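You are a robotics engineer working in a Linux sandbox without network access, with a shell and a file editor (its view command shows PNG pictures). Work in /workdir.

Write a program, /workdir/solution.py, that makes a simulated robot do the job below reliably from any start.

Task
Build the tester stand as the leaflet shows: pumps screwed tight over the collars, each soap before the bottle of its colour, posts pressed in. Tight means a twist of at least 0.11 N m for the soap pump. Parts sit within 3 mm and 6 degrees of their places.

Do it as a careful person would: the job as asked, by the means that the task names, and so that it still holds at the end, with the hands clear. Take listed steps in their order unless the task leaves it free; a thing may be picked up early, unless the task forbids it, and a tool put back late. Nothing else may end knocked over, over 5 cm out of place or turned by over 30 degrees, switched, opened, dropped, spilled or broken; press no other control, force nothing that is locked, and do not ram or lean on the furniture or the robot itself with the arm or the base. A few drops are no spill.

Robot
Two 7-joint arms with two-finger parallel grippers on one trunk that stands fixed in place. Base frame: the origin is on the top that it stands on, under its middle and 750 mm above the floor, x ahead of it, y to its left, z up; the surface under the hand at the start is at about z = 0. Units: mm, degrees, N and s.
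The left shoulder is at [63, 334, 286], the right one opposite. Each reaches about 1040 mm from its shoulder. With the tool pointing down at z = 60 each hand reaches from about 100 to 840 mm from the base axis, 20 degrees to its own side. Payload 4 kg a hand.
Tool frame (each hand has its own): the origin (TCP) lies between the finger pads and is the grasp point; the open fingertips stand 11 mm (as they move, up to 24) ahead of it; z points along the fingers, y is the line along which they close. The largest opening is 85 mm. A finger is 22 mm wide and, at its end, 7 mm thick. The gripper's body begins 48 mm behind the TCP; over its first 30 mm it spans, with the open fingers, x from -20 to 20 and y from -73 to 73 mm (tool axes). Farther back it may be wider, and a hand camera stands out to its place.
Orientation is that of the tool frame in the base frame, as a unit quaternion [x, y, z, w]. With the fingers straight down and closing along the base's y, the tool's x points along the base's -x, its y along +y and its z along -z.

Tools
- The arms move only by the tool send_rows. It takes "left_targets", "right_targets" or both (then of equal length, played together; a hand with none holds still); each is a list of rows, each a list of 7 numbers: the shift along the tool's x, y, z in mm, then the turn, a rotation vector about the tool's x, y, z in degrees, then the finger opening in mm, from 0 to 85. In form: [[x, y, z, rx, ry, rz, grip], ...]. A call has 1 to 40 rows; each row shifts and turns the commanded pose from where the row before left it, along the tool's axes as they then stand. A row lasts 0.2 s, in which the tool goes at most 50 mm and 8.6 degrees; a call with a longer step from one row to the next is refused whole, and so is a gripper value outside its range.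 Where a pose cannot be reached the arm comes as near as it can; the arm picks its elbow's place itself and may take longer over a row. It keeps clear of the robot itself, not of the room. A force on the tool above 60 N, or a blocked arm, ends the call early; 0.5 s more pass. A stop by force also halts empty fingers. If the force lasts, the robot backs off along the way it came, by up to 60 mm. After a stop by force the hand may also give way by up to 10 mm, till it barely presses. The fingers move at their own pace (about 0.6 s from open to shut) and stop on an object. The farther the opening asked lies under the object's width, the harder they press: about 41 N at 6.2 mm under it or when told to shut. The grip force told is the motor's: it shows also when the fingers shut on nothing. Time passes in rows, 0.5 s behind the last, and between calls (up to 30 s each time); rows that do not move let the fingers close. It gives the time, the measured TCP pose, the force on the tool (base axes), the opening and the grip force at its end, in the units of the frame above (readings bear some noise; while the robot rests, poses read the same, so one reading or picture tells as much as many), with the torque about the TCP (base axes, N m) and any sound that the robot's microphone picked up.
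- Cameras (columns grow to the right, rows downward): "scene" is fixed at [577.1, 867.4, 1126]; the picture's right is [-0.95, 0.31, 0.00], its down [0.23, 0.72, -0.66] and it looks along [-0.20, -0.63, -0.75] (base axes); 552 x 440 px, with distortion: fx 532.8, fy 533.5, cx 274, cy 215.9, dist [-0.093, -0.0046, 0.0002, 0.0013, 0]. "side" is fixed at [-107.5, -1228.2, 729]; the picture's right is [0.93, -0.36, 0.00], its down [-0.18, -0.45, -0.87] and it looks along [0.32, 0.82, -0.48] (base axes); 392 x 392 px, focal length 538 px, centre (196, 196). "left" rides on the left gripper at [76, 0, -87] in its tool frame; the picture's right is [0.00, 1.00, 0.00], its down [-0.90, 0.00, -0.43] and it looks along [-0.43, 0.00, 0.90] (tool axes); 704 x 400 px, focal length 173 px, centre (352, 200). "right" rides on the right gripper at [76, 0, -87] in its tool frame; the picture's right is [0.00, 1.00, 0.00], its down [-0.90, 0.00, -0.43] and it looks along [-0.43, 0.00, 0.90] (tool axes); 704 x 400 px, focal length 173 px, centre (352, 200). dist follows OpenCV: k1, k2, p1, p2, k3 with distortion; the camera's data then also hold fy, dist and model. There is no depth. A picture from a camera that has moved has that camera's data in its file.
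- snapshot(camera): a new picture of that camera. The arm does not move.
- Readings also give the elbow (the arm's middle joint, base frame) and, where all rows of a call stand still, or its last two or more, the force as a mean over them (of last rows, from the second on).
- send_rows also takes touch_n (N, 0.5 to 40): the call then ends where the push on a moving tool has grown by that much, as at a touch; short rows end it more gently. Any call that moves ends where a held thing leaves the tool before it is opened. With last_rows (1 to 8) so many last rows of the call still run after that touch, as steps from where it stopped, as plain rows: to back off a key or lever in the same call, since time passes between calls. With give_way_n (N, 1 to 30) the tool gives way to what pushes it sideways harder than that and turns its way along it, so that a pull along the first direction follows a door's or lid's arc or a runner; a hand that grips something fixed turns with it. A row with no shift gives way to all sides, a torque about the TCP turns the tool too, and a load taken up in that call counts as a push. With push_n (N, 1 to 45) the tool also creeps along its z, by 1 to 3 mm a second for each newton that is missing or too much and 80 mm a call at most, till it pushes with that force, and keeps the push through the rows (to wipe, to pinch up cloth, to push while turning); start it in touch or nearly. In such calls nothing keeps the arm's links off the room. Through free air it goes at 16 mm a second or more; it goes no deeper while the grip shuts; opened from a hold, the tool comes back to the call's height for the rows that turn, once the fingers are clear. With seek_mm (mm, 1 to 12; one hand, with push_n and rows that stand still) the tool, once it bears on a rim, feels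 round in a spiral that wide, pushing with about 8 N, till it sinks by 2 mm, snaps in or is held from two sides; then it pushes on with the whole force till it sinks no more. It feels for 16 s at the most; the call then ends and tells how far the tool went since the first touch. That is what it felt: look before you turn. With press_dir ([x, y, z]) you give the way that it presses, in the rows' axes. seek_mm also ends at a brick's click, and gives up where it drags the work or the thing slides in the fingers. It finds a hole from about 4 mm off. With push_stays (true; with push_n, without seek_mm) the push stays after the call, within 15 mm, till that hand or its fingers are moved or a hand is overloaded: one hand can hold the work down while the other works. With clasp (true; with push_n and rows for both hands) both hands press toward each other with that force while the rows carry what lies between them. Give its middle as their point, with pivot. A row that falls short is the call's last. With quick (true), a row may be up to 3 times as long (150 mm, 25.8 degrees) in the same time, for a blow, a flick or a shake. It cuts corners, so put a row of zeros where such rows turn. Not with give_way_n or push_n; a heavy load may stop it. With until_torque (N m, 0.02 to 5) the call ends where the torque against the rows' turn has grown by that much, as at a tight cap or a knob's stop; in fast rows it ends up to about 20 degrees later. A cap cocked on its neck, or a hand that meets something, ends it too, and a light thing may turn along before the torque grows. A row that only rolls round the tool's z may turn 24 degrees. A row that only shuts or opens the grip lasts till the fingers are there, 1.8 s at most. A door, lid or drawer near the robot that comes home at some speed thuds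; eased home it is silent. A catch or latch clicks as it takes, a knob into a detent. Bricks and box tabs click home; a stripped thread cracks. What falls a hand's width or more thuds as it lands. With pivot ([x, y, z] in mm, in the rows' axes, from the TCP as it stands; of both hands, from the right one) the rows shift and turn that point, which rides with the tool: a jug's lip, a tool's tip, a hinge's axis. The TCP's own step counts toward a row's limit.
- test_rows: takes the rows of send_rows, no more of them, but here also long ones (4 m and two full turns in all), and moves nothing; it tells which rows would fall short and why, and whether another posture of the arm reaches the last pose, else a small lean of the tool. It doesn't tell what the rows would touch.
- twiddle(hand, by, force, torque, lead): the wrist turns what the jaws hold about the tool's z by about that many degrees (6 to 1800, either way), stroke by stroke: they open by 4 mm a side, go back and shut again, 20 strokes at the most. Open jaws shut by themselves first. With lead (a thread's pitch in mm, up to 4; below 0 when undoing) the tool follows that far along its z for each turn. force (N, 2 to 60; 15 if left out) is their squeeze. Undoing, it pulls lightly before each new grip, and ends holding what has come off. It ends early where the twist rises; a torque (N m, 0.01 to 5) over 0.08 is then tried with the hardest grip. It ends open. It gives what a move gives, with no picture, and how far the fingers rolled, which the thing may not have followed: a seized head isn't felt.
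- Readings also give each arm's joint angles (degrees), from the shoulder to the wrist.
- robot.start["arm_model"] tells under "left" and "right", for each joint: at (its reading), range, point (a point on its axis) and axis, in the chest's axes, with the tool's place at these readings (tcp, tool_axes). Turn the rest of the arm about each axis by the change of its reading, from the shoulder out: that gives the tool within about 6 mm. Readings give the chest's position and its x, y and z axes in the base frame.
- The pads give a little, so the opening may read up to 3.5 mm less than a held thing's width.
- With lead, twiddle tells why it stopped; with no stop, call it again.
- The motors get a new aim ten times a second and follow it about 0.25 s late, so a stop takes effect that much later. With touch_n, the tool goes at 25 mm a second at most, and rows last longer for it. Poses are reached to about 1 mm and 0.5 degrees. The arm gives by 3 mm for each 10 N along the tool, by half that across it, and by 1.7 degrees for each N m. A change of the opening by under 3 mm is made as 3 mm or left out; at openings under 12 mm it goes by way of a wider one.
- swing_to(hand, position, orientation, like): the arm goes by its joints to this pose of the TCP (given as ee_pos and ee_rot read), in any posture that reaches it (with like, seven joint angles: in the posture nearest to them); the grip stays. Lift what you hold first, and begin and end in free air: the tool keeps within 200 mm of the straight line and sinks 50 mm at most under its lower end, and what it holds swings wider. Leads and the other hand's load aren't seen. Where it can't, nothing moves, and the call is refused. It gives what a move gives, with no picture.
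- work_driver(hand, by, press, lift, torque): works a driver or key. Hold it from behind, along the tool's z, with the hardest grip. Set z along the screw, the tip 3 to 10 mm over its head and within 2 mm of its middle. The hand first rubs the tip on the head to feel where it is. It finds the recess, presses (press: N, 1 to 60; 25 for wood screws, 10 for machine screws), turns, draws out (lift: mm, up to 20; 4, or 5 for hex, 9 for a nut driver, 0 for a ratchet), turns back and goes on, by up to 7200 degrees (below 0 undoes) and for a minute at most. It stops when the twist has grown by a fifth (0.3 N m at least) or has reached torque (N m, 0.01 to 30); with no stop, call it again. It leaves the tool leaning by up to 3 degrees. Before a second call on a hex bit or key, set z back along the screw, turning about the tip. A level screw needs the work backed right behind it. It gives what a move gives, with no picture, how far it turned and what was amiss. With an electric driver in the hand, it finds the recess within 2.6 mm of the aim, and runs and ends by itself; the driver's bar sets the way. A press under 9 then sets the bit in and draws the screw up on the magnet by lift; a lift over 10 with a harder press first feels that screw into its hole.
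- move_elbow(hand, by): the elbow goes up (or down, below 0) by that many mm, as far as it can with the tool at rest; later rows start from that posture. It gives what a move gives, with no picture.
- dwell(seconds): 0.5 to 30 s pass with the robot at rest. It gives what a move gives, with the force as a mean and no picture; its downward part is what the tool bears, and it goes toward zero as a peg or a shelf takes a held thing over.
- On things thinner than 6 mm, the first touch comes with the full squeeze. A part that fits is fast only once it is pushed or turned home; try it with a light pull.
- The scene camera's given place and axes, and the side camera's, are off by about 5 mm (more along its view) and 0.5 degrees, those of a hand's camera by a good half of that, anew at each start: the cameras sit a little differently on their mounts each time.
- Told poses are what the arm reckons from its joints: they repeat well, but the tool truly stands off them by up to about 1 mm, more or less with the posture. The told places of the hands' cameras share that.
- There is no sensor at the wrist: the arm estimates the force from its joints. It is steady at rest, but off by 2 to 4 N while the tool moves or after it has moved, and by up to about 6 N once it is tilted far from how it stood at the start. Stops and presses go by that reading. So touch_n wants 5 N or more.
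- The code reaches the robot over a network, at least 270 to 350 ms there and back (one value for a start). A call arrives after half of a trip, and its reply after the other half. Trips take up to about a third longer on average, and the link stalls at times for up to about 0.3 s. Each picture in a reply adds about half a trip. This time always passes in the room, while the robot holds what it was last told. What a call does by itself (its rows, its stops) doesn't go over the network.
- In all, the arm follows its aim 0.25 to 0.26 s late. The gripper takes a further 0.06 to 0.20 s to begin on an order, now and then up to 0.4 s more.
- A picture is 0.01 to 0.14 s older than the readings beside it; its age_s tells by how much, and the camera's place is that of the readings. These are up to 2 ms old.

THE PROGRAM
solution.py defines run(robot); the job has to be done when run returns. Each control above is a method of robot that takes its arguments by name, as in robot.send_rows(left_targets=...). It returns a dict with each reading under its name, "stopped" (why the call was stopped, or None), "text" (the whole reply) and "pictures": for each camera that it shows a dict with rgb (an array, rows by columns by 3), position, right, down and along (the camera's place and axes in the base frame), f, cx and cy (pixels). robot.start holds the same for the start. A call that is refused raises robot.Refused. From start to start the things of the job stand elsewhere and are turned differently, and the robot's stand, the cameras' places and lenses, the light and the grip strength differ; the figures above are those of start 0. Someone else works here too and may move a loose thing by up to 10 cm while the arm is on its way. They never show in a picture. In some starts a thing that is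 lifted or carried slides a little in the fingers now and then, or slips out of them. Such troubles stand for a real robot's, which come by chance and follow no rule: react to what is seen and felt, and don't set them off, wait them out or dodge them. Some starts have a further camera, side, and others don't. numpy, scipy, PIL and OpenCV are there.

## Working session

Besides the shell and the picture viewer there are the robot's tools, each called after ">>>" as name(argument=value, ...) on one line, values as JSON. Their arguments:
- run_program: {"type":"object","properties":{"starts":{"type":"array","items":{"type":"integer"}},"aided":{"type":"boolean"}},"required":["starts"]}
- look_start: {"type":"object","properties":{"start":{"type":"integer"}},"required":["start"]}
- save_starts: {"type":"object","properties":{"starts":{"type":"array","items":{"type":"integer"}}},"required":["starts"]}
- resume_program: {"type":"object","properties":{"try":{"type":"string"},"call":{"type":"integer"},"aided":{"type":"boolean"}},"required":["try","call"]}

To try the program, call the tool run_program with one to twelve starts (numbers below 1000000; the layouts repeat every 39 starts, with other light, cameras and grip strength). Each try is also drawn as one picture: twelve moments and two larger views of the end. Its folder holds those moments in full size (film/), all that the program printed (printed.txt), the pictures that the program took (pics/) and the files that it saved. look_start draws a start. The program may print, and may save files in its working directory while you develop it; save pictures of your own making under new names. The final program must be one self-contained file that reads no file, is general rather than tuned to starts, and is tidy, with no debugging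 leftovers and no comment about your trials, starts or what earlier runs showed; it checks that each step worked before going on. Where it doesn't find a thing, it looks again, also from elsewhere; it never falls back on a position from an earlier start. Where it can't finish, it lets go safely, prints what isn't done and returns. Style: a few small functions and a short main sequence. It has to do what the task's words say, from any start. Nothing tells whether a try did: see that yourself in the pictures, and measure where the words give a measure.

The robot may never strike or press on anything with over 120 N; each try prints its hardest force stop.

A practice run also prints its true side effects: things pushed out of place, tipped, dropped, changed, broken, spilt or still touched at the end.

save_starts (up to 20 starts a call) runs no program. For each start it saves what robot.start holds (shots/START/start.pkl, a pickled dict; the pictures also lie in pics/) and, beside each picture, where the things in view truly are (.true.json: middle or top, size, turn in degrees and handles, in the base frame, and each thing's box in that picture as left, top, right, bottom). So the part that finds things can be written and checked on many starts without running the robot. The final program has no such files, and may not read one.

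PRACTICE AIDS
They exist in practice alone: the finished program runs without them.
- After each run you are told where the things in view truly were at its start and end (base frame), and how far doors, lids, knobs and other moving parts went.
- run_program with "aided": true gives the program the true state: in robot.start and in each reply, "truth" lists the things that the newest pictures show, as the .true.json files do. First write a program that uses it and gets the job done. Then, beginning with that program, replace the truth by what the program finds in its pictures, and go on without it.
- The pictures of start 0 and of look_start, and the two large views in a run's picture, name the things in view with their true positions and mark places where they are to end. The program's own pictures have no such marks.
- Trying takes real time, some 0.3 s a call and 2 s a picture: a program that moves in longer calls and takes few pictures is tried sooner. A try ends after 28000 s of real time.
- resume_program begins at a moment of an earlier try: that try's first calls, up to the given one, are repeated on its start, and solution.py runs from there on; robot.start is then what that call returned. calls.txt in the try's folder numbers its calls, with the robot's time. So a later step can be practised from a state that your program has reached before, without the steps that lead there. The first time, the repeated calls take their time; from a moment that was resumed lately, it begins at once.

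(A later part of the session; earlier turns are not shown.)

View /workdir/view/a.png

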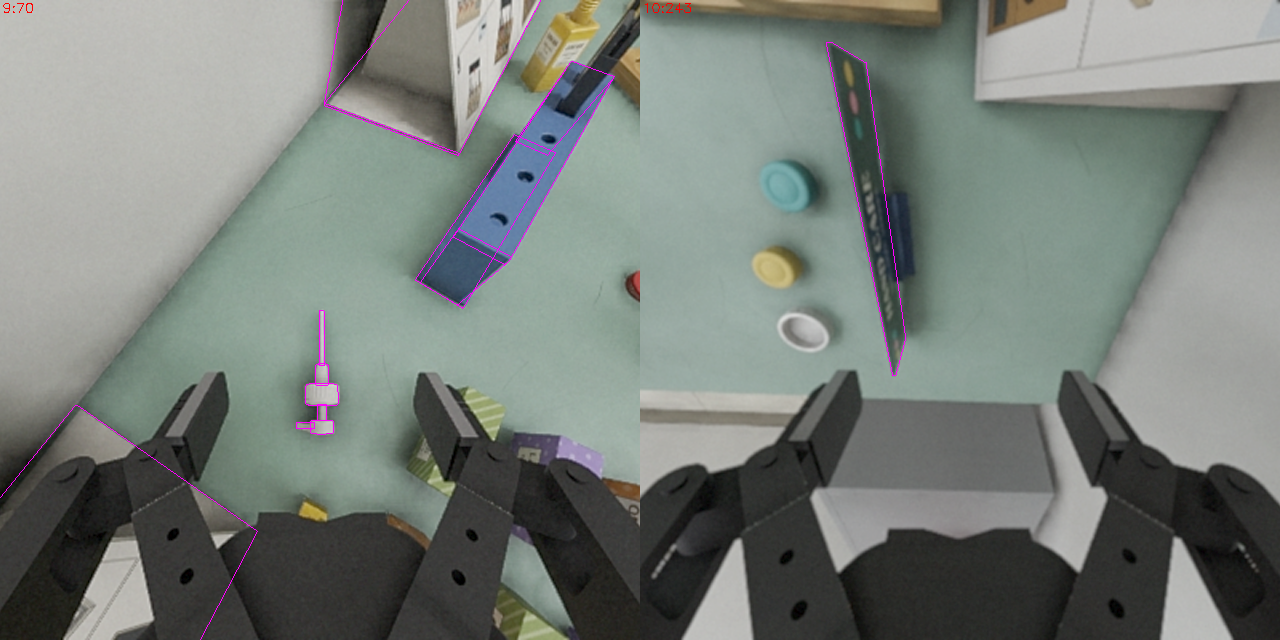

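```bash
cd /workdir && wc -l src/*.py dev/*.py && cat src/a_head.py src/b_view.py src/c_things.py
```

```text
    67 src/a_head.py
   143 src/b_view.py
   142 src/c_things.py
   106 src/d_fit.py
    83 src/d_search.py
   139 src/e_arm.py
   179 src/f_plan.py
   227 src/g_world.py
   438 src/h_job.py
    32 dev/base.py
    21 dev/common.py
    77 dev/dbg.py
    33 dev/dims.py
    12 dev/dims2.py
     7 dev/dims3.py
    33 dev/dims4.py
    17 dev/errs.py
    58 dev/fake.py
    18 dev/lay.py
     9 dev/leaf.py
    38 dev/lib.py
    19 dev/mont.py
    29 dev/ortho0.py
    11 dev/sh.py
     5 dev/short.py
    51 dev/survey0.py
     6 dev/t1.py
    13 dev/t10.py
    12 dev/t11.py
    24 dev/t12.py
    16 dev/t13.py
    16 dev/t14.py
     9 dev/t15.py
    14 dev/t16.py
     9 dev/t17.py
    17 dev/t2.py
    29 dev/t3.py
    13 dev/t4.py
    15 dev/t5.py
    24 dev/t6.py
    31 dev/t7.py
    20 dev/t8.py
    18 dev/t9.py
    19 dev/tab.py
    35 dev/tab2.py
     4 dev/u1.py
    15 dev/u2.py
    14 dev/u3.py
    21 dev/u4.py
    13 dev/u5.py
    15 dev/u6.py
    17 dev/u7.py
    10 dev/v.py
    12 dev/w.py
    19 dev/x1.py
     8 dev/x2.py
    19 dev/xh.py
  2501 total
"""Builds the tester stand of the leaflet with two arms. Units: mm, degrees, N."""
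from collections import namedtuple
from contextlib import suppress
from functools import cache

import cv2
import numpy as np
from scipy.ndimage import gaussian_filter1d
from scipy.spatial import ConvexHull
from scipy.spatial.transform import Rotation

HANDS = ("left", "right")
UP = np.array([0.0, 0.0, 1.0])
FAR = 1e4
inv, norm = np.linalg.inv, np.linalg.norm


class Trouble(Exception):
    """A step did not work."""


# ---------------------------------------------------------------- poses

def pose(position=(0, 0, 0), yaw=0.0, pitch=0.0, roll=0.0):
    """A 4 x 4 pose; it turns about z, then about the new y, then about the new z."""
    T = np.eye(4)
    T[:3, :3] = Rotation.from_euler("ZYZ", [yaw, pitch, roll], degrees=True).as_matrix()
    T[:3, 3] = position
    return T


def shifted(T, shift):
    T = T.copy()
    T[..., :3, 3] += shift
    return T


def twist(x):
    """The pose for a shift x[:3] and a rotation vector x[3:]."""
    x = np.array(x, float)
    T = np.tile(np.eye(4), x.shape[:-1] + (1, 1))
    T[..., :3, :3] = Rotation.from_rotvec(x[..., 3:], degrees=True).as_matrix()
    T[..., :3, 3] = x[..., :3]
    return T


def apply(T, points):
    """The points moved by a pose, or by each of a stack of poses."""
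    return points @ np.swapaxes(T[..., :3, :3], -1, -2) + (T[:3, 3] if T.ndim == 2 else T[:, None, :3, 3])


def heading(v):
    return np.degrees(np.arctan2(v[1], v[0]))


def wrap(angle, period=360.0):
    return (angle + period / 2) % period - period / 2


def spin_of(T):
    """How far a pose is turned about z, apart from its lean."""
    return heading([T[0, 0] + T[1, 1], T[1, 0] - T[0, 1]])


def lean_of(T):
    """How far the z axis of a pose, or of each of a stack, is off the upright."""
    return np.degrees(np.arccos(np.clip(T[..., 2, 2], -1, 1)))


# ---------------------------------------------------------------- pictures

def log_colour(rgb, blur):
    """Per pixel log(G / R), log(G / B) and log(G)."""
    L = np.log(cv2.GaussianBlur(rgb.astype("f4"), (0, 0), blur) + 4)
    return np.dstack([L[..., 1] - L[..., 0], L[..., 1] - L[..., 2], L[..., 1]])


def settle(colours, centre, radius):
    """The mode of the colours next to a guess of its hue."""
    for _ in range(5):
        near = colours[norm(colours[:, :2] - centre[:2], axis=1) < radius]
        if len(near) < 60:
            break
        centre = np.median(near, axis=0)
    return centre


def table_colour(rgb, known=None):
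    """The green of the table, which serves as the white card of each picture."""
    colours = log_colour(rgb, 1.2)[::3, ::3].reshape(-1, 3)
    colours = colours[colours[:, 2] > 3.9]
    if known is None:
        grey = settle(colours, np.array([-0.02, 0.04, 5.0]), 0.07)
        known = grey + [0.16, 0.045, 0.0]
    return settle(colours, known, 0.05)


HUES = {  # hue, its tolerance, least saturation
    "wood": (113, 16, 0.22), "yellow": (101, 11, 0.3), "red": (178, 14, 0.3), "pink": (-161, 17, 0.13),
    "teal": (-1, 16, 0.3), "blue": (-48, 20, 0.25), "purple": (-105, 20, 0.2), "green": (76, 14, 0.25),
    "orange": (120, 14, 0.4),
}


def ramp(x, low, high):
    return np.clip((x - low) / (high - low), 0, 1)


class View:
    """A picture with its camera; colours are told relative to the table's."""

    def __init__(self, data, table):
        self.rgb, self.table = data["rgb"], table
        self.scale = np.array([data["f"], data.get("fy", data["f"])])
        self.centre = np.array([data["cx"], data["cy"]]) - 0.5
        self.dist = data.get("dist")
        self.told = np.eye(4)
        self.told[:3] = np.array([data[k] for k in ("right", "down", "along", "position")]).T
        self.T = self.told
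        self.colour = log_colour(self.rgb, 0.7) - table.astype("f4")
        self.shade = self.rgb.astype("f4") / np.float32(np.exp(table[2]))
        self.rim = np.pad(np.zeros(np.array(self.rgb.shape[:2]) - 8, "f4"), 4, constant_values=FAR)
        self.blind = self.rim
        self.maps = {}

    def project(self, points):
        """Pixels and depths of points."""
        p = (points - self.T[:3, 3]) @ self.T[:3, :3]
        xy = p[..., :2] / np.maximum(p[..., 2:], 1.0)
        if self.dist is not None:
            r = np.minimum((xy ** 2).sum(-1, keepdims=True), 1.0)
            xy = xy * (1 + self.dist[0] * r + self.dist[1] * r * r)
        return xy * self.scale + self.centre, p[..., 2]

    def paint(self, image, corners, value):
        """Fills what a convex body covers in the picture."""
        depth = (corners - self.T[:3, 3]) @ self.T[:3, 2] - 10
        front, back = corners[depth > 0, None], corners[depth <= 0]
        if len(front):
            share = depth[depth > 0, None] / (depth[depth > 0, None] - depth[depth <= 0])
            cut = (front + share[..., None] * (back - front)).reshape(-1, 3)
            uv = self.project(np.vstack([front[:, 0], cut]))[0]
            cv2.fillConvexPoly(image, cv2.convexHull(np.int32(uv * 8)), float(value), shift=3)

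    def mask_hand(self, opening):
        image = self.rim.copy()
        for solid in gripper(opening)[:10]:
            self.paint(image, apply(self.tool, solid.corners), FAR)
        self.blind = cv2.dilate(image, np.ones((5, 5)))

    def cover(self, things):
        """Per pixel, the height below which one of the things, or the gripper, may hide a point."""
        image = np.full(self.blind.shape, -FAR, "f4")
        bodies = [apply(thing.T, solid.corners) for thing in things for solid in thing.solids]
        for top, i in sorted((body[:, 2].max(), i) for i, body in enumerate(bodies)):
            self.paint(image, bodies[i], top)
        return np.where(self.blind > 0, self.blind, cv2.dilate(image, np.ones((3, 3))))

    def likeness(self, colour):
        """Per pixel, from 0 to 1, how well it has this colour."""
        if colour not in self.maps:
            a, b, light = self.colour[..., 0] + 0.14, self.colour[..., 1] + 0.05, self.colour[..., 2]
            saturation = np.hypot(a, b)
            if colour in HUES:
                hue, tolerance, least = HUES[colour]
                off = np.abs(wrap(np.degrees(np.arctan2(b, a)) - hue))
                like = ramp(off, 1.3 * tolerance, 0.7 * tolerance) * ramp(saturation, 0.7 * least, 1.1 * least)
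                like *= ramp(light, -2.0, -1.6)
            elif colour == "white":
                like = ramp(a, 0.1, 0.05) * ramp(saturation, 0.16, 0.11) * ramp(light, -0.9, -0.5)
            elif colour == "steel":
                like = ramp(a, 0.1, 0.05) * ramp(saturation, 0.2, 0.13)
            elif colour == "paper":
                like = ramp(a, 0.1, 0.05)
            elif colour == "dark":
                like = ramp(light, -0.15, -0.35)
            elif colour == "black":
                like = ramp(light, -0.6, -1.0) * ramp(saturation, 0.32, 0.22)
            else:
                like = ramp(light, -0.3, -0.6) * ramp(b, -0.15, -0.08) * ramp(saturation, 0.5, 0.4)
            self.maps[colour] = like.astype("f4")
        return self.maps[colour]

    def table_mask(self):
        c = cv2.GaussianBlur(self.colour, (0, 0), 1.0)
        mask = (np.hypot(c[..., 0], c[..., 1]) < 0.065) & (c[..., 2] > -1.0)
        return mask.astype("u1")


def read(image, uv, blend=cv2.INTER_LINEAR):
    """The image's values at a 2-d array of pixel places."""
    return cv2.remap(image, uv.astype("f4"), None, blend, borderMode=cv2.BORDER_REPLICATE)


def find_table(views):
    """The table's frame: the origin in its right corner at the wall, x into the wall."""
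    grid = np.dstack([*np.mgrid[-600:1200:5.0, -1200:1200:5.0], np.zeros((360, 480))])
    seen = np.zeros(grid.shape[:2], "u1")
    for view in views:
        mask = cv2.morphologyEx(view.table_mask(), cv2.MORPH_OPEN, np.ones((5, 5)))
        seen |= read(mask * (view.blind == 0), view.project(grid)[0])
    _, labels, stats, _ = cv2.connectedComponentsWithStats(cv2.dilate(seen, np.ones((5, 5))))
    points = grid[(seen > 0) & (stats[labels, 4] > 1500)]

    def limits(yaw):
        return np.percentile(apply(pose(yaw=-yaw), points[::3]), [0.1, 99.9], axis=0)

    yaw = min(np.arange(-80, 80, 0.5), key=lambda a: np.ptp(limits(a)[:, 0]))
    low, high = limits(yaw)
    return pose(yaw=yaw) @ pose([high[0], low[1], 0])


# ---------------------------------------------------------------- shapes

def circle(radius, z, x=0.0, y=0.0, n=32):
    a = np.linspace(0, 2 * np.pi, n, endpoint=False)
    return np.c_[x + radius * np.cos(a), y + radius * np.sin(a), np.full(n, z)]


def rectangle(half_x, half_y, z, x=0.0, y=0.0):
    return np.array([[1, 1, 0], [-1, 1, 0], [-1, -1, 0], [1, -1, 0]]) * [half_x, half_y, 0] + [x, y, z]


def spread(a, b, spacing):
    """Arrays from a to b, both included, whose points lie at most that far apart."""
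    return np.linspace(a, b, int(np.max(norm(b - a, axis=-1)) / spacing) + 2)


class Solid:
    """A convex body between a lower and an upper rim; bevel breaks its edges."""

    def __init__(self, low, high, bevel=0.0):
        self.rims = np.array([low, high])
        self.centre = self.rims.mean((0, 1))
        cuts = 1 - np.eye(3) if len(low) == 4 else np.array([[0, 0, 1], [1, 1, 0]])
        self.corners = np.unique(np.vstack([self.inset(bevel * cut) for cut in cuts]).reshape(-1, 3), axis=0)
        self.planes = np.unique(ConvexHull(self.corners).equations.round(5), axis=0)

    def inset(self, cut):
        middle = np.concatenate([self.rims.mean(1, keepdims=True)[..., :2], np.full((2, 1, 1), self.centre[2])], -1)
        half = np.abs(self.rims - middle).max(1, keepdims=True)
        return middle + (self.rims - middle) * np.maximum(half - cut, 0.3) / half

    def skin(self, cut, spacing):
        """Points on the sides, which are first drawn in by cut."""
        rims = self.inset(cut)[:, ::1 if self.rims.shape[1] == 4 else 4]
        sides = [spread(rims[:, k - 1], rims[:, k], spacing)[1:] for k in range(rims.shape[1])]
        return spread(*np.vstack(sides).swapaxes(0, 1), spacing).reshape(-1, 3)

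    def distance(self, points):
        return (points @ self.planes[:, :3].T + self.planes[:, 3]).max(-1)


def box(z0, z1, half_x, half_y, x=0.0, y=0.0, bevel=0.0):
    return Solid(rectangle(half_x, half_y, z0, x, y), rectangle(half_x, half_y, z1, x, y), bevel)


def cylinder(z0, z1, radius, bevel=0.0):
    return Solid(circle(radius, z0), circle(radius, z1), bevel)


SHAPES = {
    "base": [box(0, 20, 155, 102), box(0, 36, 155, 58.5, y=43.5)],
    "bottle": [box(0, 70, 20, 20, bevel=2), cylinder(70, 92, 10.8)],
    "collar": [cylinder(0, 10, 19, 0.5)],
    "pump": [cylinder(0, 17, 14.4, 0.7), cylinder(17, 30, 4.2), cylinder(30, 40.5, 10, 0.8),
             box(32, 37, 7.5, 3.3, x=16), cylinder(-18.5, 0, 5.6, 0.8), cylinder(-71.5, -18, 2.3)],
    "dish": [cylinder(0, 18, 27.6, 1)],
    "soap": [cylinder(0, 22, 19.5, 2.5)],
    "holder": [cylinder(57, 61, 20), cylinder(61, 74, 13)],
    "post": [box(90, 140, 11, 8), box(0, 90, 11, 8)],
    "sign": [box(0, 62, 125, 1.5)],
    "foot": [box(0, 5, 40, 20), box(0, 24, 40, 8)],
    "rack": [box(80, 86, 132, 22), box(0, 4, 132, 28), box(0, 86, 2, 22, x=130), box(0, 86, 2, 22, x=-130)],
    "leaflet": [box(0, 3, 100, 210), Solid(rectangle(100, 210, 3), rectangle(2, 210, 264, x=46))],
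    "wall": [box(0, 1200, 150, 1400, x=150, y=800)],
    "carton": [box(0, 52, 37.5, 15)],
    "column": [cylinder(0, 230, 48), cylinder(230, 650, 60)],
    "arm": [box(320, 800, 290, 75, x=220)],
    "mast": [cylinder(0, 55, 52), box(55, 102, 95, 34, x=-38),
             Solid(rectangle(25, 18, 100, x=-15), rectangle(30, 18, 900, x=-125))],
    "pads": [box(-25.8, 9.5, 10.25, 3.5, y=y) for y in (-46.3, 46.3)],
}
COLOURS = {"base": "wood", "collar": "red", "pump": "white", "dish": "white", "holder": "steel", "post": "black",
           "sign": "slate", "foot": "blue", "rack": "blue", "leaflet": "paper", "pads": "dark"}
RIMS = {
    "base": [rectangle(20.7, 20.7, 34.4, x, 19) for x in (-106, -34, 38)]
    + [rectangle(11.4, 8.4, 34.4, x, 79) for x in (-100, 100)]
    + [circle(20.7, 34.6, 112, 19), rectangle(32.8, 19.8, 20.2, 113, -61)],
    "bottle": [circle(8.2, 92)],
    "collar": [circle(11.9, 10)],
}


class Thing:
    """A thing with its pose T, which is None while it isn't found."""

    def __init__(self, kind, T=None, colour=None):
        self.kind, self.T, self.colour, self.solids = kind, T, colour or COLOURS.get(kind), SHAPES[kind]
        self.placed, self.last = False, None
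        corners = np.vstack([solid.corners for solid in self.solids])
        self.middle = (corners.min(0) + corners.max(0)) / 2
        self.radius = norm(corners - self.middle, axis=1).max()
        spacing, gap = max(14, self.radius / 5), max(6, self.radius / 20)
        seen = self.solids[:1] if kind == "leaflet" else self.solids
        self.inner = np.vstack([solid.skin(gap / 2, spacing) for solid in seen])
        outer = np.vstack([solid.skin([-gap, -gap, 2], spacing * 1.3) for solid in seen])
        self.outer = outer[np.min([solid.distance(outer) for solid in self.solids], axis=0) > gap / 2]
        self.skin = np.vstack([solid.skin(0, spacing) for solid in self.solids])
        if kind == "holder":  # its body is a mirror, which pictures hardly show
            self.skin = np.vstack([self.skin, circle(20, 0, n=8)])

    def __repr__(self):
        return self.kind if self.kind in COLOURS else f"{self.colour} {self.kind}"

    @property
    def centre(self):
        return apply(self.T, self.middle)

    def distance(self, points):
        local = apply(inv(self.T), points)
        return np.min([solid.distance(local) for solid in self.solids], axis=0)


def fingertip(opening):
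    """How far the fingertips stand ahead of the TCP."""
    return 24.3 - 57.15 * (1 - np.cos(np.arcsin((opening / 2 - 5) / 57.15)))


@cache
def gripper(opening):
    """The hand's solids in the tool frame: eight for the fingers, two for the palm, then what stands farther back."""
    half, tip, knee = opening / 2, fingertip(opening), -60 - 0.3 * opening

    def face(z, inner, outer, half_x):
        return rectangle(half_x, (outer - inner) / 2, z, 0, (outer + inner) / 2)

    faces = [face(tip, half, half + 7.3, 11), face(tip - 36, half, half + 17, 11.5),
             face(tip - 46, half - 1, half + 33, 16), face(knee, 8, 66 + 0.12 * opening, 20), face(-98, 0, 70, 20)]
    fingers = [Solid(a * [1, side, 1], b * [1, side, 1]) for a, b in zip(faces, faces[1:]) for side in (1, -1)]
    return fingers + [Solid(rectangle(20, 19, -48), rectangle(30, 43, -85)), cylinder(-150, -90, 40),
                      box(-128, -81, 14, 19, x=-43), Solid(rectangle(18, 20, -87, 79), rectangle(30, 20, -125, 68)),
                      box(-170, -128, 22, 48, x=60), cylinder(-350, -150, 46)]


@cache
def hand_skin(opening, width):
    """Points on the hand, with its fingertips both at the opening and nearly closed on the width."""
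    solids = gripper(opening)
    tips = [solid.skin(0, 6) for solid in solids[:2] + gripper(min(width + 4, opening))[:2]]
    fronts = [solid.inset([cut, cut, 0]).reshape(-1, 3)[::3] for solid in solids[8:13] for cut in (8, 16)]
    return np.vstack(tips + fronts + [solid.skin(0, 14 if i < 13 else 30) for i, solid in enumerate(solids) if i > 1])
```

```bash
cd /workdir && cat src/d_fit.py src/d_search.py src/e_arm.py
```

```text
# ---------------------------------------------------------------- fitting shapes to edges

def along_loop(view, T, loop):
    """Points every few pixels along a closed line, with its outward normals in the picture."""
    uv, depth = view.project(apply(T, loop))
    if depth.min() < 15:
        return np.zeros((0, 3)), np.zeros((0, 2))
    step = np.roll(uv, -1, 0) - uv
    length = norm(step, axis=1) + 1e-9
    turn = np.sign((uv[:, 0] * step[:, 1] - uv[:, 1] * step[:, 0]).sum())
    ends = np.cumsum(length)
    at = np.arange(0.7, ends[-1], np.clip(ends[-1] / 70, 2.0, 7.0))
    i = np.searchsorted(ends, at)
    rest = ((ends[i] - at) / length[i])[:, None]
    points = rest * loop[i] + (1 - rest) * np.roll(loop, -1, 0)[i]
    return points, turn * step[i, ::-1] * [1, -1] / length[i, None]


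def outline(thing, view, cover):
    """The visible silhouette and rims: points in the thing's frame, normals, and which are rims."""
    shape = np.zeros(cover.shape, "u1")
    lines = []
    for solid in thing.solids:
        corners = apply(thing.T, solid.corners)
        view.paint(shape, corners, 1)
        hull = cv2.convexHull(view.project(corners)[0].astype("f4"), returnPoints=False)[:, 0]
        lines.append((*along_loop(view, thing.T, solid.corners[hull]), False))
    eye = apply(inv(thing.T), view.T[:3, 3])
    lines += [(*along_loop(view, thing.T, rim), True) for rim in RIMS.get(thing.kind, []) if eye[2] > rim[0, 2] + 20]
    points = np.vstack([line[0] for line in lines] + [np.zeros((1, 3))])
    normals = np.vstack([line[1] for line in lines] + [np.zeros((1, 2))])
    rim = np.concatenate([np.full(len(line[0]), line[2]) for line in lines] + [[False]])
    world = apply(thing.T, points)
    uv = view.project(world)[0][None]
    keep = normals.any(1) & (rim | (read(shape, uv + 2 * normals)[0] == 0))
    keep &= read(cover, uv, cv2.INTER_NEAREST)[0] < world[:, 2] + 1
    return points[keep], normals[keep], rim[keep]


def find_edges(thing, view, cover, reach):
    """The outline's points and normals, and for each the pixel and strength of the edge next to it."""
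    points, normals, rim = outline(thing, view, cover)
    if len(points) < 4:
        return points[:0], normals[:0], normals[:0], np.zeros(0)
    uv = view.project(apply(thing.T, points))[0]
    s = np.arange(-reach - 3, reach + 3.1, 0.5)
    lines = uv[:, None] + s[:, None] * normals[:, None]
    side = (normals[:, ::-1] * [1, -1])[:, None]
    profile = sum(read(view.shade, lines + k * side) for k in (-0.8, 0, 0.8)) / 3
    slope = gaussian_filter1d(profile, 1.5, axis=1, order=1)
    own = read(view.likeness(thing.colour), lines)
    leaves = np.clip(np.roll(own, 4, 1) - np.roll(own, -4, 1), 0, 1)
    strength = norm(slope, axis=2)
    fitting = np.where(rim[:, None], slope.sum(2) > 0, leaves)
    peak = (strength >= np.roll(strength, 1, 1)) & (strength > np.roll(strength, -1, 1)) & (np.abs(s) <= reach)
    score = peak * np.sqrt(strength) * (0.05 + fitting) * np.exp(-0.5 * (s / reach) ** 2)
    row, best = np.arange(len(uv)), score.argmax(1).clip(1, len(s) - 2)
    a, b, c = (strength[row, best + k] for k in (-1, 0, 1))
    offset = s[best] + 0.25 * np.clip((c - a) / (2 * b - a - c + 1e-9), -1, 1)
    weight = np.minimum(b / 0.025, 1) * np.minimum(0.1 + 2 * fitting[row, best], 1) * (score[row, best] > 0)
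    return points, normals, uv + offset[:, None] * normals, weight


def align(sights, place, sigma, reaches):
    """Finds the values x for place(x) at which the (thing, view, cover) sights show their edges best.

    sigma tells how far each value may be off. Returns the share of the outline that was matched.
    """
    sigma = np.array(sigma, float)
    x = np.zeros(len(sigma))
    for reach in reaches:
        place(x * sigma)
        edges = [(t, v, *find_edges(t, v, cover, reach)) for t, v, cover in sights]
        weight = np.concatenate([e[5] for e in edges] + [[]])
        if len(weight) < 10:
            return 0.0

        def miss(y):
            place(y * sigma)
            return np.concatenate([((v.project(apply(t.T, points))[0] - found) * normals).sum(1)
                                   for t, v, points, normals, found, _ in edges])

        start = miss(x)
        J = np.array([(miss(x + 1e-3 * e) - start) / 1e-3 if wide else 0 * start
                      for e, wide in zip(np.eye(len(x)), sigma)]).T
        step, left = 0 * x, start
        for tolerance in np.geomspace(reach, max(reach / 5, 0.5), 6):
            w = weight / (1 + (left / tolerance) ** 2) ** 2
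            step = -np.linalg.solve(J.T @ (J * w[:, None]) + np.eye(len(x)), J.T @ (w * start) + x)
            left = start + J @ step
        x = x + step
    place(x * sigma)
    return float(np.mean(weight * (np.abs(left) < 1.0)))


def refine(thing, covers, sigma, reaches=(6, 4, 2, 2), frame=None):
    """Moves the thing onto its edges; sigma is for shifts and turns in the given frame."""
    frame = pose(thing.centre) if frame is None else frame
    local = inv(frame) @ thing.T

    def place(x):
        thing.T = frame @ twist(x) @ local

    return align([(thing, view, cover) for view, cover in covers.items()], place, sigma, reaches)


# ---------------------------------------------------------------- searching for things

RANDOM = np.random.default_rng(0)


def support(points, colour, covers):
    """For a 2-d array of points, the share of the views that show the colour there."""
    votes, total = 0.0, 0.03
    for view, cover in covers.items():
        uv, depth = view.project(points)
        weight = 9e4 / ((points - view.T[:3, 3]) ** 2).sum(-1)
        weight *= (depth > 20) & (read(cover, uv, cv2.INTER_NEAREST) < points[..., 2] + 1)
        votes, total = votes + weight * read(view.likeness(colour), uv), total + weight
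    return votes / total


def contrast(thing, poses, covers):
    """For a stack of poses, how much more the thing's colour shows inside it than around it."""
    shares = support(apply(poses, np.vstack([thing.inner, thing.outer])), thing.colour, covers)
    return shares[:, :len(thing.inner)].mean(1) - 0.8 * shares[:, len(thing.inner):].mean(1)


def peaks(thing, covers, area, height, count):
    """The places at this height in the area (a grid of 4 mm) where the thing's colour stands out most."""
    field = support(area + height * UP, thing.colour, covers).astype("f4")
    width = np.clip(np.ptp(thing.solids[0].corners, axis=0)[:2].mean() / 2, 12, 100) / 4
    blob = cv2.GaussianBlur(field, (0, 0), 0.6 * width) - 0.9 * cv2.GaussianBlur(field, (0, 0), 1.8 * width)
    top = (blob == cv2.dilate(blob, np.ones((9, 9)))) & (blob > max(0.03, 0.35 * blob.max()))
    return (area + height * UP)[top][np.argsort(-blob[top])[:count]]


def climb(thing, covers, rest, free):
    """Tries poses about a first guess, ever closer to the best ones.

    free tells how far they may differ in x, y, z, in the turn about the thing's own axis, in pitch and in yaw.
    """
    pivot = pose(apply(rest, thing.solids[0].centre), heading(rest[:3, 1]) - 90)
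    x = RANDOM.uniform(-1, 1, (160, 6)) * free
    for share in np.geomspace(0.6, 0.05, 8):
        moves = twist(x * [0, 0, 0, 0, 0, 1]) @ twist(x * [1, 1, 1, 0, 1, 0])
        poses = pivot @ moves @ inv(pivot) @ rest @ twist(x[:, 3:4] * [0, 0, 0, 0, 0, 1])
        score = contrast(thing, poses, covers)
        x = np.tile(x[np.argsort(-score)[:5]], (10, 1))
        x[5:] += RANDOM.normal(size=(45, 6)) * RANDOM.integers(2, size=(45, 6)) * np.minimum(free, 70) * share
    return poses[score.argmax()], score.max()


def nearest(covers, point, count=5):
    """Of the views that have the point in sight, the nearest ones."""
    def order(view):
        uv, depth = view.project(point[None, None])
        hidden = depth[0, 0] < 20 or read(covers[view], uv)[0, 0] > point[2] + 1
        return norm(view.T[:3, 3] - point) + 500 * hidden
    return {view: covers[view] for view in sorted(covers, key=order)[:count]}


RESTS = {  # how things may rest: the height of their origin, their pitch, and how free both are
    "pump": [(14.4, 90, 2, 8), (45, 60, 25, 25), (86, 0, 2, 8)],
    "post": [(4, 0, 0, 0)], "sign": [(5, 0, 0, 0)],
}


def guesses(thing, covers, area, count=8):
    """Rough poses for the thing in the area."""
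    found, slack = [], min(4 + thing.radius ** 2 / 500, 45)
    for height, pitch, rise, lean in RESTS.get(thing.kind, [(0, 0, 0, 0)]):
        rest = pose(height * UP, 0, pitch)
        anchor = apply(rest, thing.solids[0].centre)
        free = [slack, slack, rise, 180 * (pitch > 0), lean, 180]
        found += [climb(thing, nearest(covers, point), shifted(rest, point - anchor), free)
                  for point in peaks(thing, covers, area, anchor[2], count)]
    found.sort(key=lambda f: -f[1])
    return [T for T, score in found[:count] if score > 0.5 * found[0][1]]


def judge(thing, T, covers):
    """Fits the thing from a rough pose; gives the merit of the fit, from 0 to 1, and the pose."""
    thing = Thing(thing.kind, T, thing.colour)
    near, free = nearest(covers, thing.centre), T[2, 2] < 0.9999
    match = refine(thing, near, [4, 4, 4 * free, 5 * free, 5 * free, 6], (8, 5, 3, 2, 2))
    return match * max(contrast(thing, thing.T[None], near)[0], 0), thing.T


# ---------------------------------------------------------------- the arms

UPPER_ARM, FOREARM, HAND_LENGTH = 420.8, 314.3, 309.3
DOWN = np.diag([1.0, -1.0, -1.0, 1.0])
CAMERA = np.array([76.0, 0.0, -87.0])
LOWEST = np.array([-150, -120, -FAR, 18, -115, 7, -168])
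HIGHEST = np.array([150, 120, FAR, 143, 115, 113, 168])


def tool(position, yaw, tilt=0.0):
    """The tool pointing down with its camera toward yaw; tilt leans its back end toward the camera's side."""
    return pose(position, yaw, tilt) @ DOWN


def line(A, B, step=45.0, turn=8.0):
    """Poses on the straight way from A to B, without A."""
    spin = Rotation.from_matrix(A[:3, :3].T @ B[:3, :3]).as_rotvec(degrees=True)
    shift = B[:3, 3] - A[:3, 3]
    n = int(max(norm(shift) / step, norm(spin) / turn)) + 1
    return [shifted(A @ twist(np.r_[0, 0, 0, spin * k / n]), shift * k / n) for k in range(1, n + 1)]


class Arm:
    """An arm with its tool's pose T; what it holds has the pose hold in the tool frame."""

    def __init__(self, robot, hand):
        self.robot, self.hand, self.side = robot, hand, 1 if hand == "left" else -1
        self.shoulder = np.array([*robot.start["arm_model"][hand]["point"][0][:2], robot.start["chest position"][2]])
        self.column = Thing("column", pose(self.shoulder * [1, 1, 0]))
        self.opening, self.held, self.hold, self.rest, self.mishaps = 85.0, None, None, None, []
        self.lens, self.white = np.eye(4), table_colour(robot.start["pictures"][hand]["rgb"])
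        self.heard = ""
        self.note(robot.start)

    def note(self, reading):
        self.reading = reading
        self.heard += str(reading.get("heard", ""))
        self.T = pose(self.told("ee_pos"))
        self.T[:3, :3] = Rotation.from_quat(self.told("ee_rot")).as_matrix()
        if self.held:
            self.held.T = self.T @ self.hold

    def told(self, name):
        return np.array(self.reading[f"{self.hand}_{name}"])

    def call(self, control, **arguments):
        try:
            self.note(getattr(self.robot, control)(**arguments))
        except self.robot.Refused as refusal:
            raise Trouble(f"the {self.hand} arm refused a move: {refusal}") from None
        return self.reading["stopped"]

    def look(self):
        picture = self.robot.snapshot(camera=self.hand)["pictures"][self.hand]
        view = View(picture, table_colour(picture["rgb"], self.white))
        view.arm, view.tool, view.T = self, self.T, view.told @ self.lens
        view.mask_hand(round(float(self.told("width"))))
        return view

    def posture(self, T):
        """For poses of the tool, with the elbow up: the joint angles, the elbow and the wrist."""
        wrist = T[..., :3, 3] - HAND_LENGTH * T[..., :3, 2]
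        d = wrist - self.shoulder
        span, turn = norm(d, axis=-1), np.arctan2(d[..., 1], d[..., 0])
        bend = np.arccos(np.clip((span ** 2 - UPPER_ARM ** 2 - FOREARM ** 2) / (2 * UPPER_ARM * FOREARM), -1, 1))
        lean = np.arccos(d[..., 2] / span) - np.arctan2(FOREARM * np.sin(bend), UPPER_ARM + FOREARM * np.cos(bend))
        elbow = self.shoulder + UPPER_ARM * np.stack(
            [np.sin(lean) * np.cos(turn), np.sin(lean) * np.sin(turn), np.cos(lean)], -1)
        forearm = Rotation.from_euler("ZY", np.stack([turn, lean + bend], -1)).as_matrix()
        R = np.swapaxes(forearm, -1, -2) @ T[..., :3, :3]
        swivel, nod = np.arctan2(R[..., 1, 2], R[..., 0, 2]), np.arccos(np.clip(R[..., 2, 2], -1, 1))
        spin = np.arctan2(R[..., 0, 1] - R[..., 1, 0], -R[..., 0, 0] - R[..., 1, 1])
        joints = [-self.side * turn, lean, 0 * turn, bend, self.side * swivel, nod, self.side * (spin - swivel)]
        return np.degrees(np.stack(joints, -1)), elbow, wrist

    def ease(self, T):
        """How many degrees the joints stay off their limits; below 0 the pose is out of reach."""
        q = self.posture(T)[0]
        return np.minimum(HIGHEST - q, q - LOWEST).min(-1)

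    def follow(self, path, **options):
        """Sends the tool along the poses; tells why it was stopped, if it was."""
        poses = [self.T] + [T for A, B in zip([self.T, *path], path) for T in line(A, B, 49, 8.4)]
        steps = inv(poses[:-1]) @ poses[1:]
        turns = Rotation.from_matrix(steps[:, :3, :3]).as_rotvec(degrees=True)
        rows = np.c_[steps[:, :3, 3], turns, np.full(len(steps), self.opening)].tolist()
        for first in range(0, len(rows), 40):
            stopped = self.call("send_rows", **{self.hand + "_targets": rows[first:first + 40]}, **options)
            if self.held and self.told("width") < self.width - 2.5:
                lost, self.held = self.held, None
                lost.last, lost.T = lost.centre, None
                raise Trouble(f"the {lost} slipped out of the fingers")
            if stopped:
                return stopped
        return None

    def move(self, T, step=45.0, **options):
        return self.follow(line(self.T, T, step), **options)

    def off(self, T):
        return norm(self.T[:3, 3] - T[:3, 3])

    def grip(self, opening):
        self.opening, self.held = min(opening, 85.0), None
        self.follow([self.T])
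        self.width = float(self.told("width"))

    def swing(self, T):
        self.call("swing_to", hand=self.hand, position=T[:3, 3].tolist(), like=self.posture(T)[0].tolist(),
                  orientation=Rotation.from_matrix(T[:3, :3]).as_quat().tolist())

    def raise_elbow(self):
        sag = self.posture(self.T)[1][2] - self.told("elbow")[2]
        if sag > 35:
            self.call("move_elbow", hand=self.hand, by=float(sag))

    def polar(self, T):
        """The wrist's bearing and distance from the shoulder, the tool's height, its lean and its spin."""
        d = T[:3, 3] - HAND_LENGTH * T[:3, 2] - self.shoulder
        R = pose(yaw=-heading(d)) @ T @ DOWN
        lean = Rotation.from_matrix((R @ pose(yaw=-spin_of(R)))[:3, :3]).as_rotvec(degrees=True)
        return np.array([heading(d), norm(d[:2]), T[2, 3], lean[0], lean[1], spin_of(R)])

    def from_polar(self, values):
        """The pose, or the stack of poses, for such values."""
        bearing, distance, height, lean_x, lean_y, spin = np.array(values, float).T[..., None]
        turn = np.array([0, 0, 0, 0, 0, 1])
        T = twist(bearing * turn) @ twist(np.concatenate([distance, 0 * spin, height, lean_x, lean_y, 0 * spin], -1))
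        T = T @ twist(spin * turn) @ DOWN
        return shifted(T, (self.shoulder + HAND_LENGTH * T[..., :3, 2]) * [1, 1, 0])

    def arc(self, a, b):
        """Poses from the polar values a to b, some 10 mm apart."""
        d = b - a
        length = norm([np.radians(d[0]) * max(a[1], b[1]), d[1], d[2]]) + np.radians(norm(d[3:5])) * HAND_LENGTH
        n = max(length / 10.5, (abs(d[0] + d[5]) + norm(d[3:5])) / 2, abs(d[0]) / 2)
        return self.from_polar(np.linspace(a, b, int(n) + 2))
```

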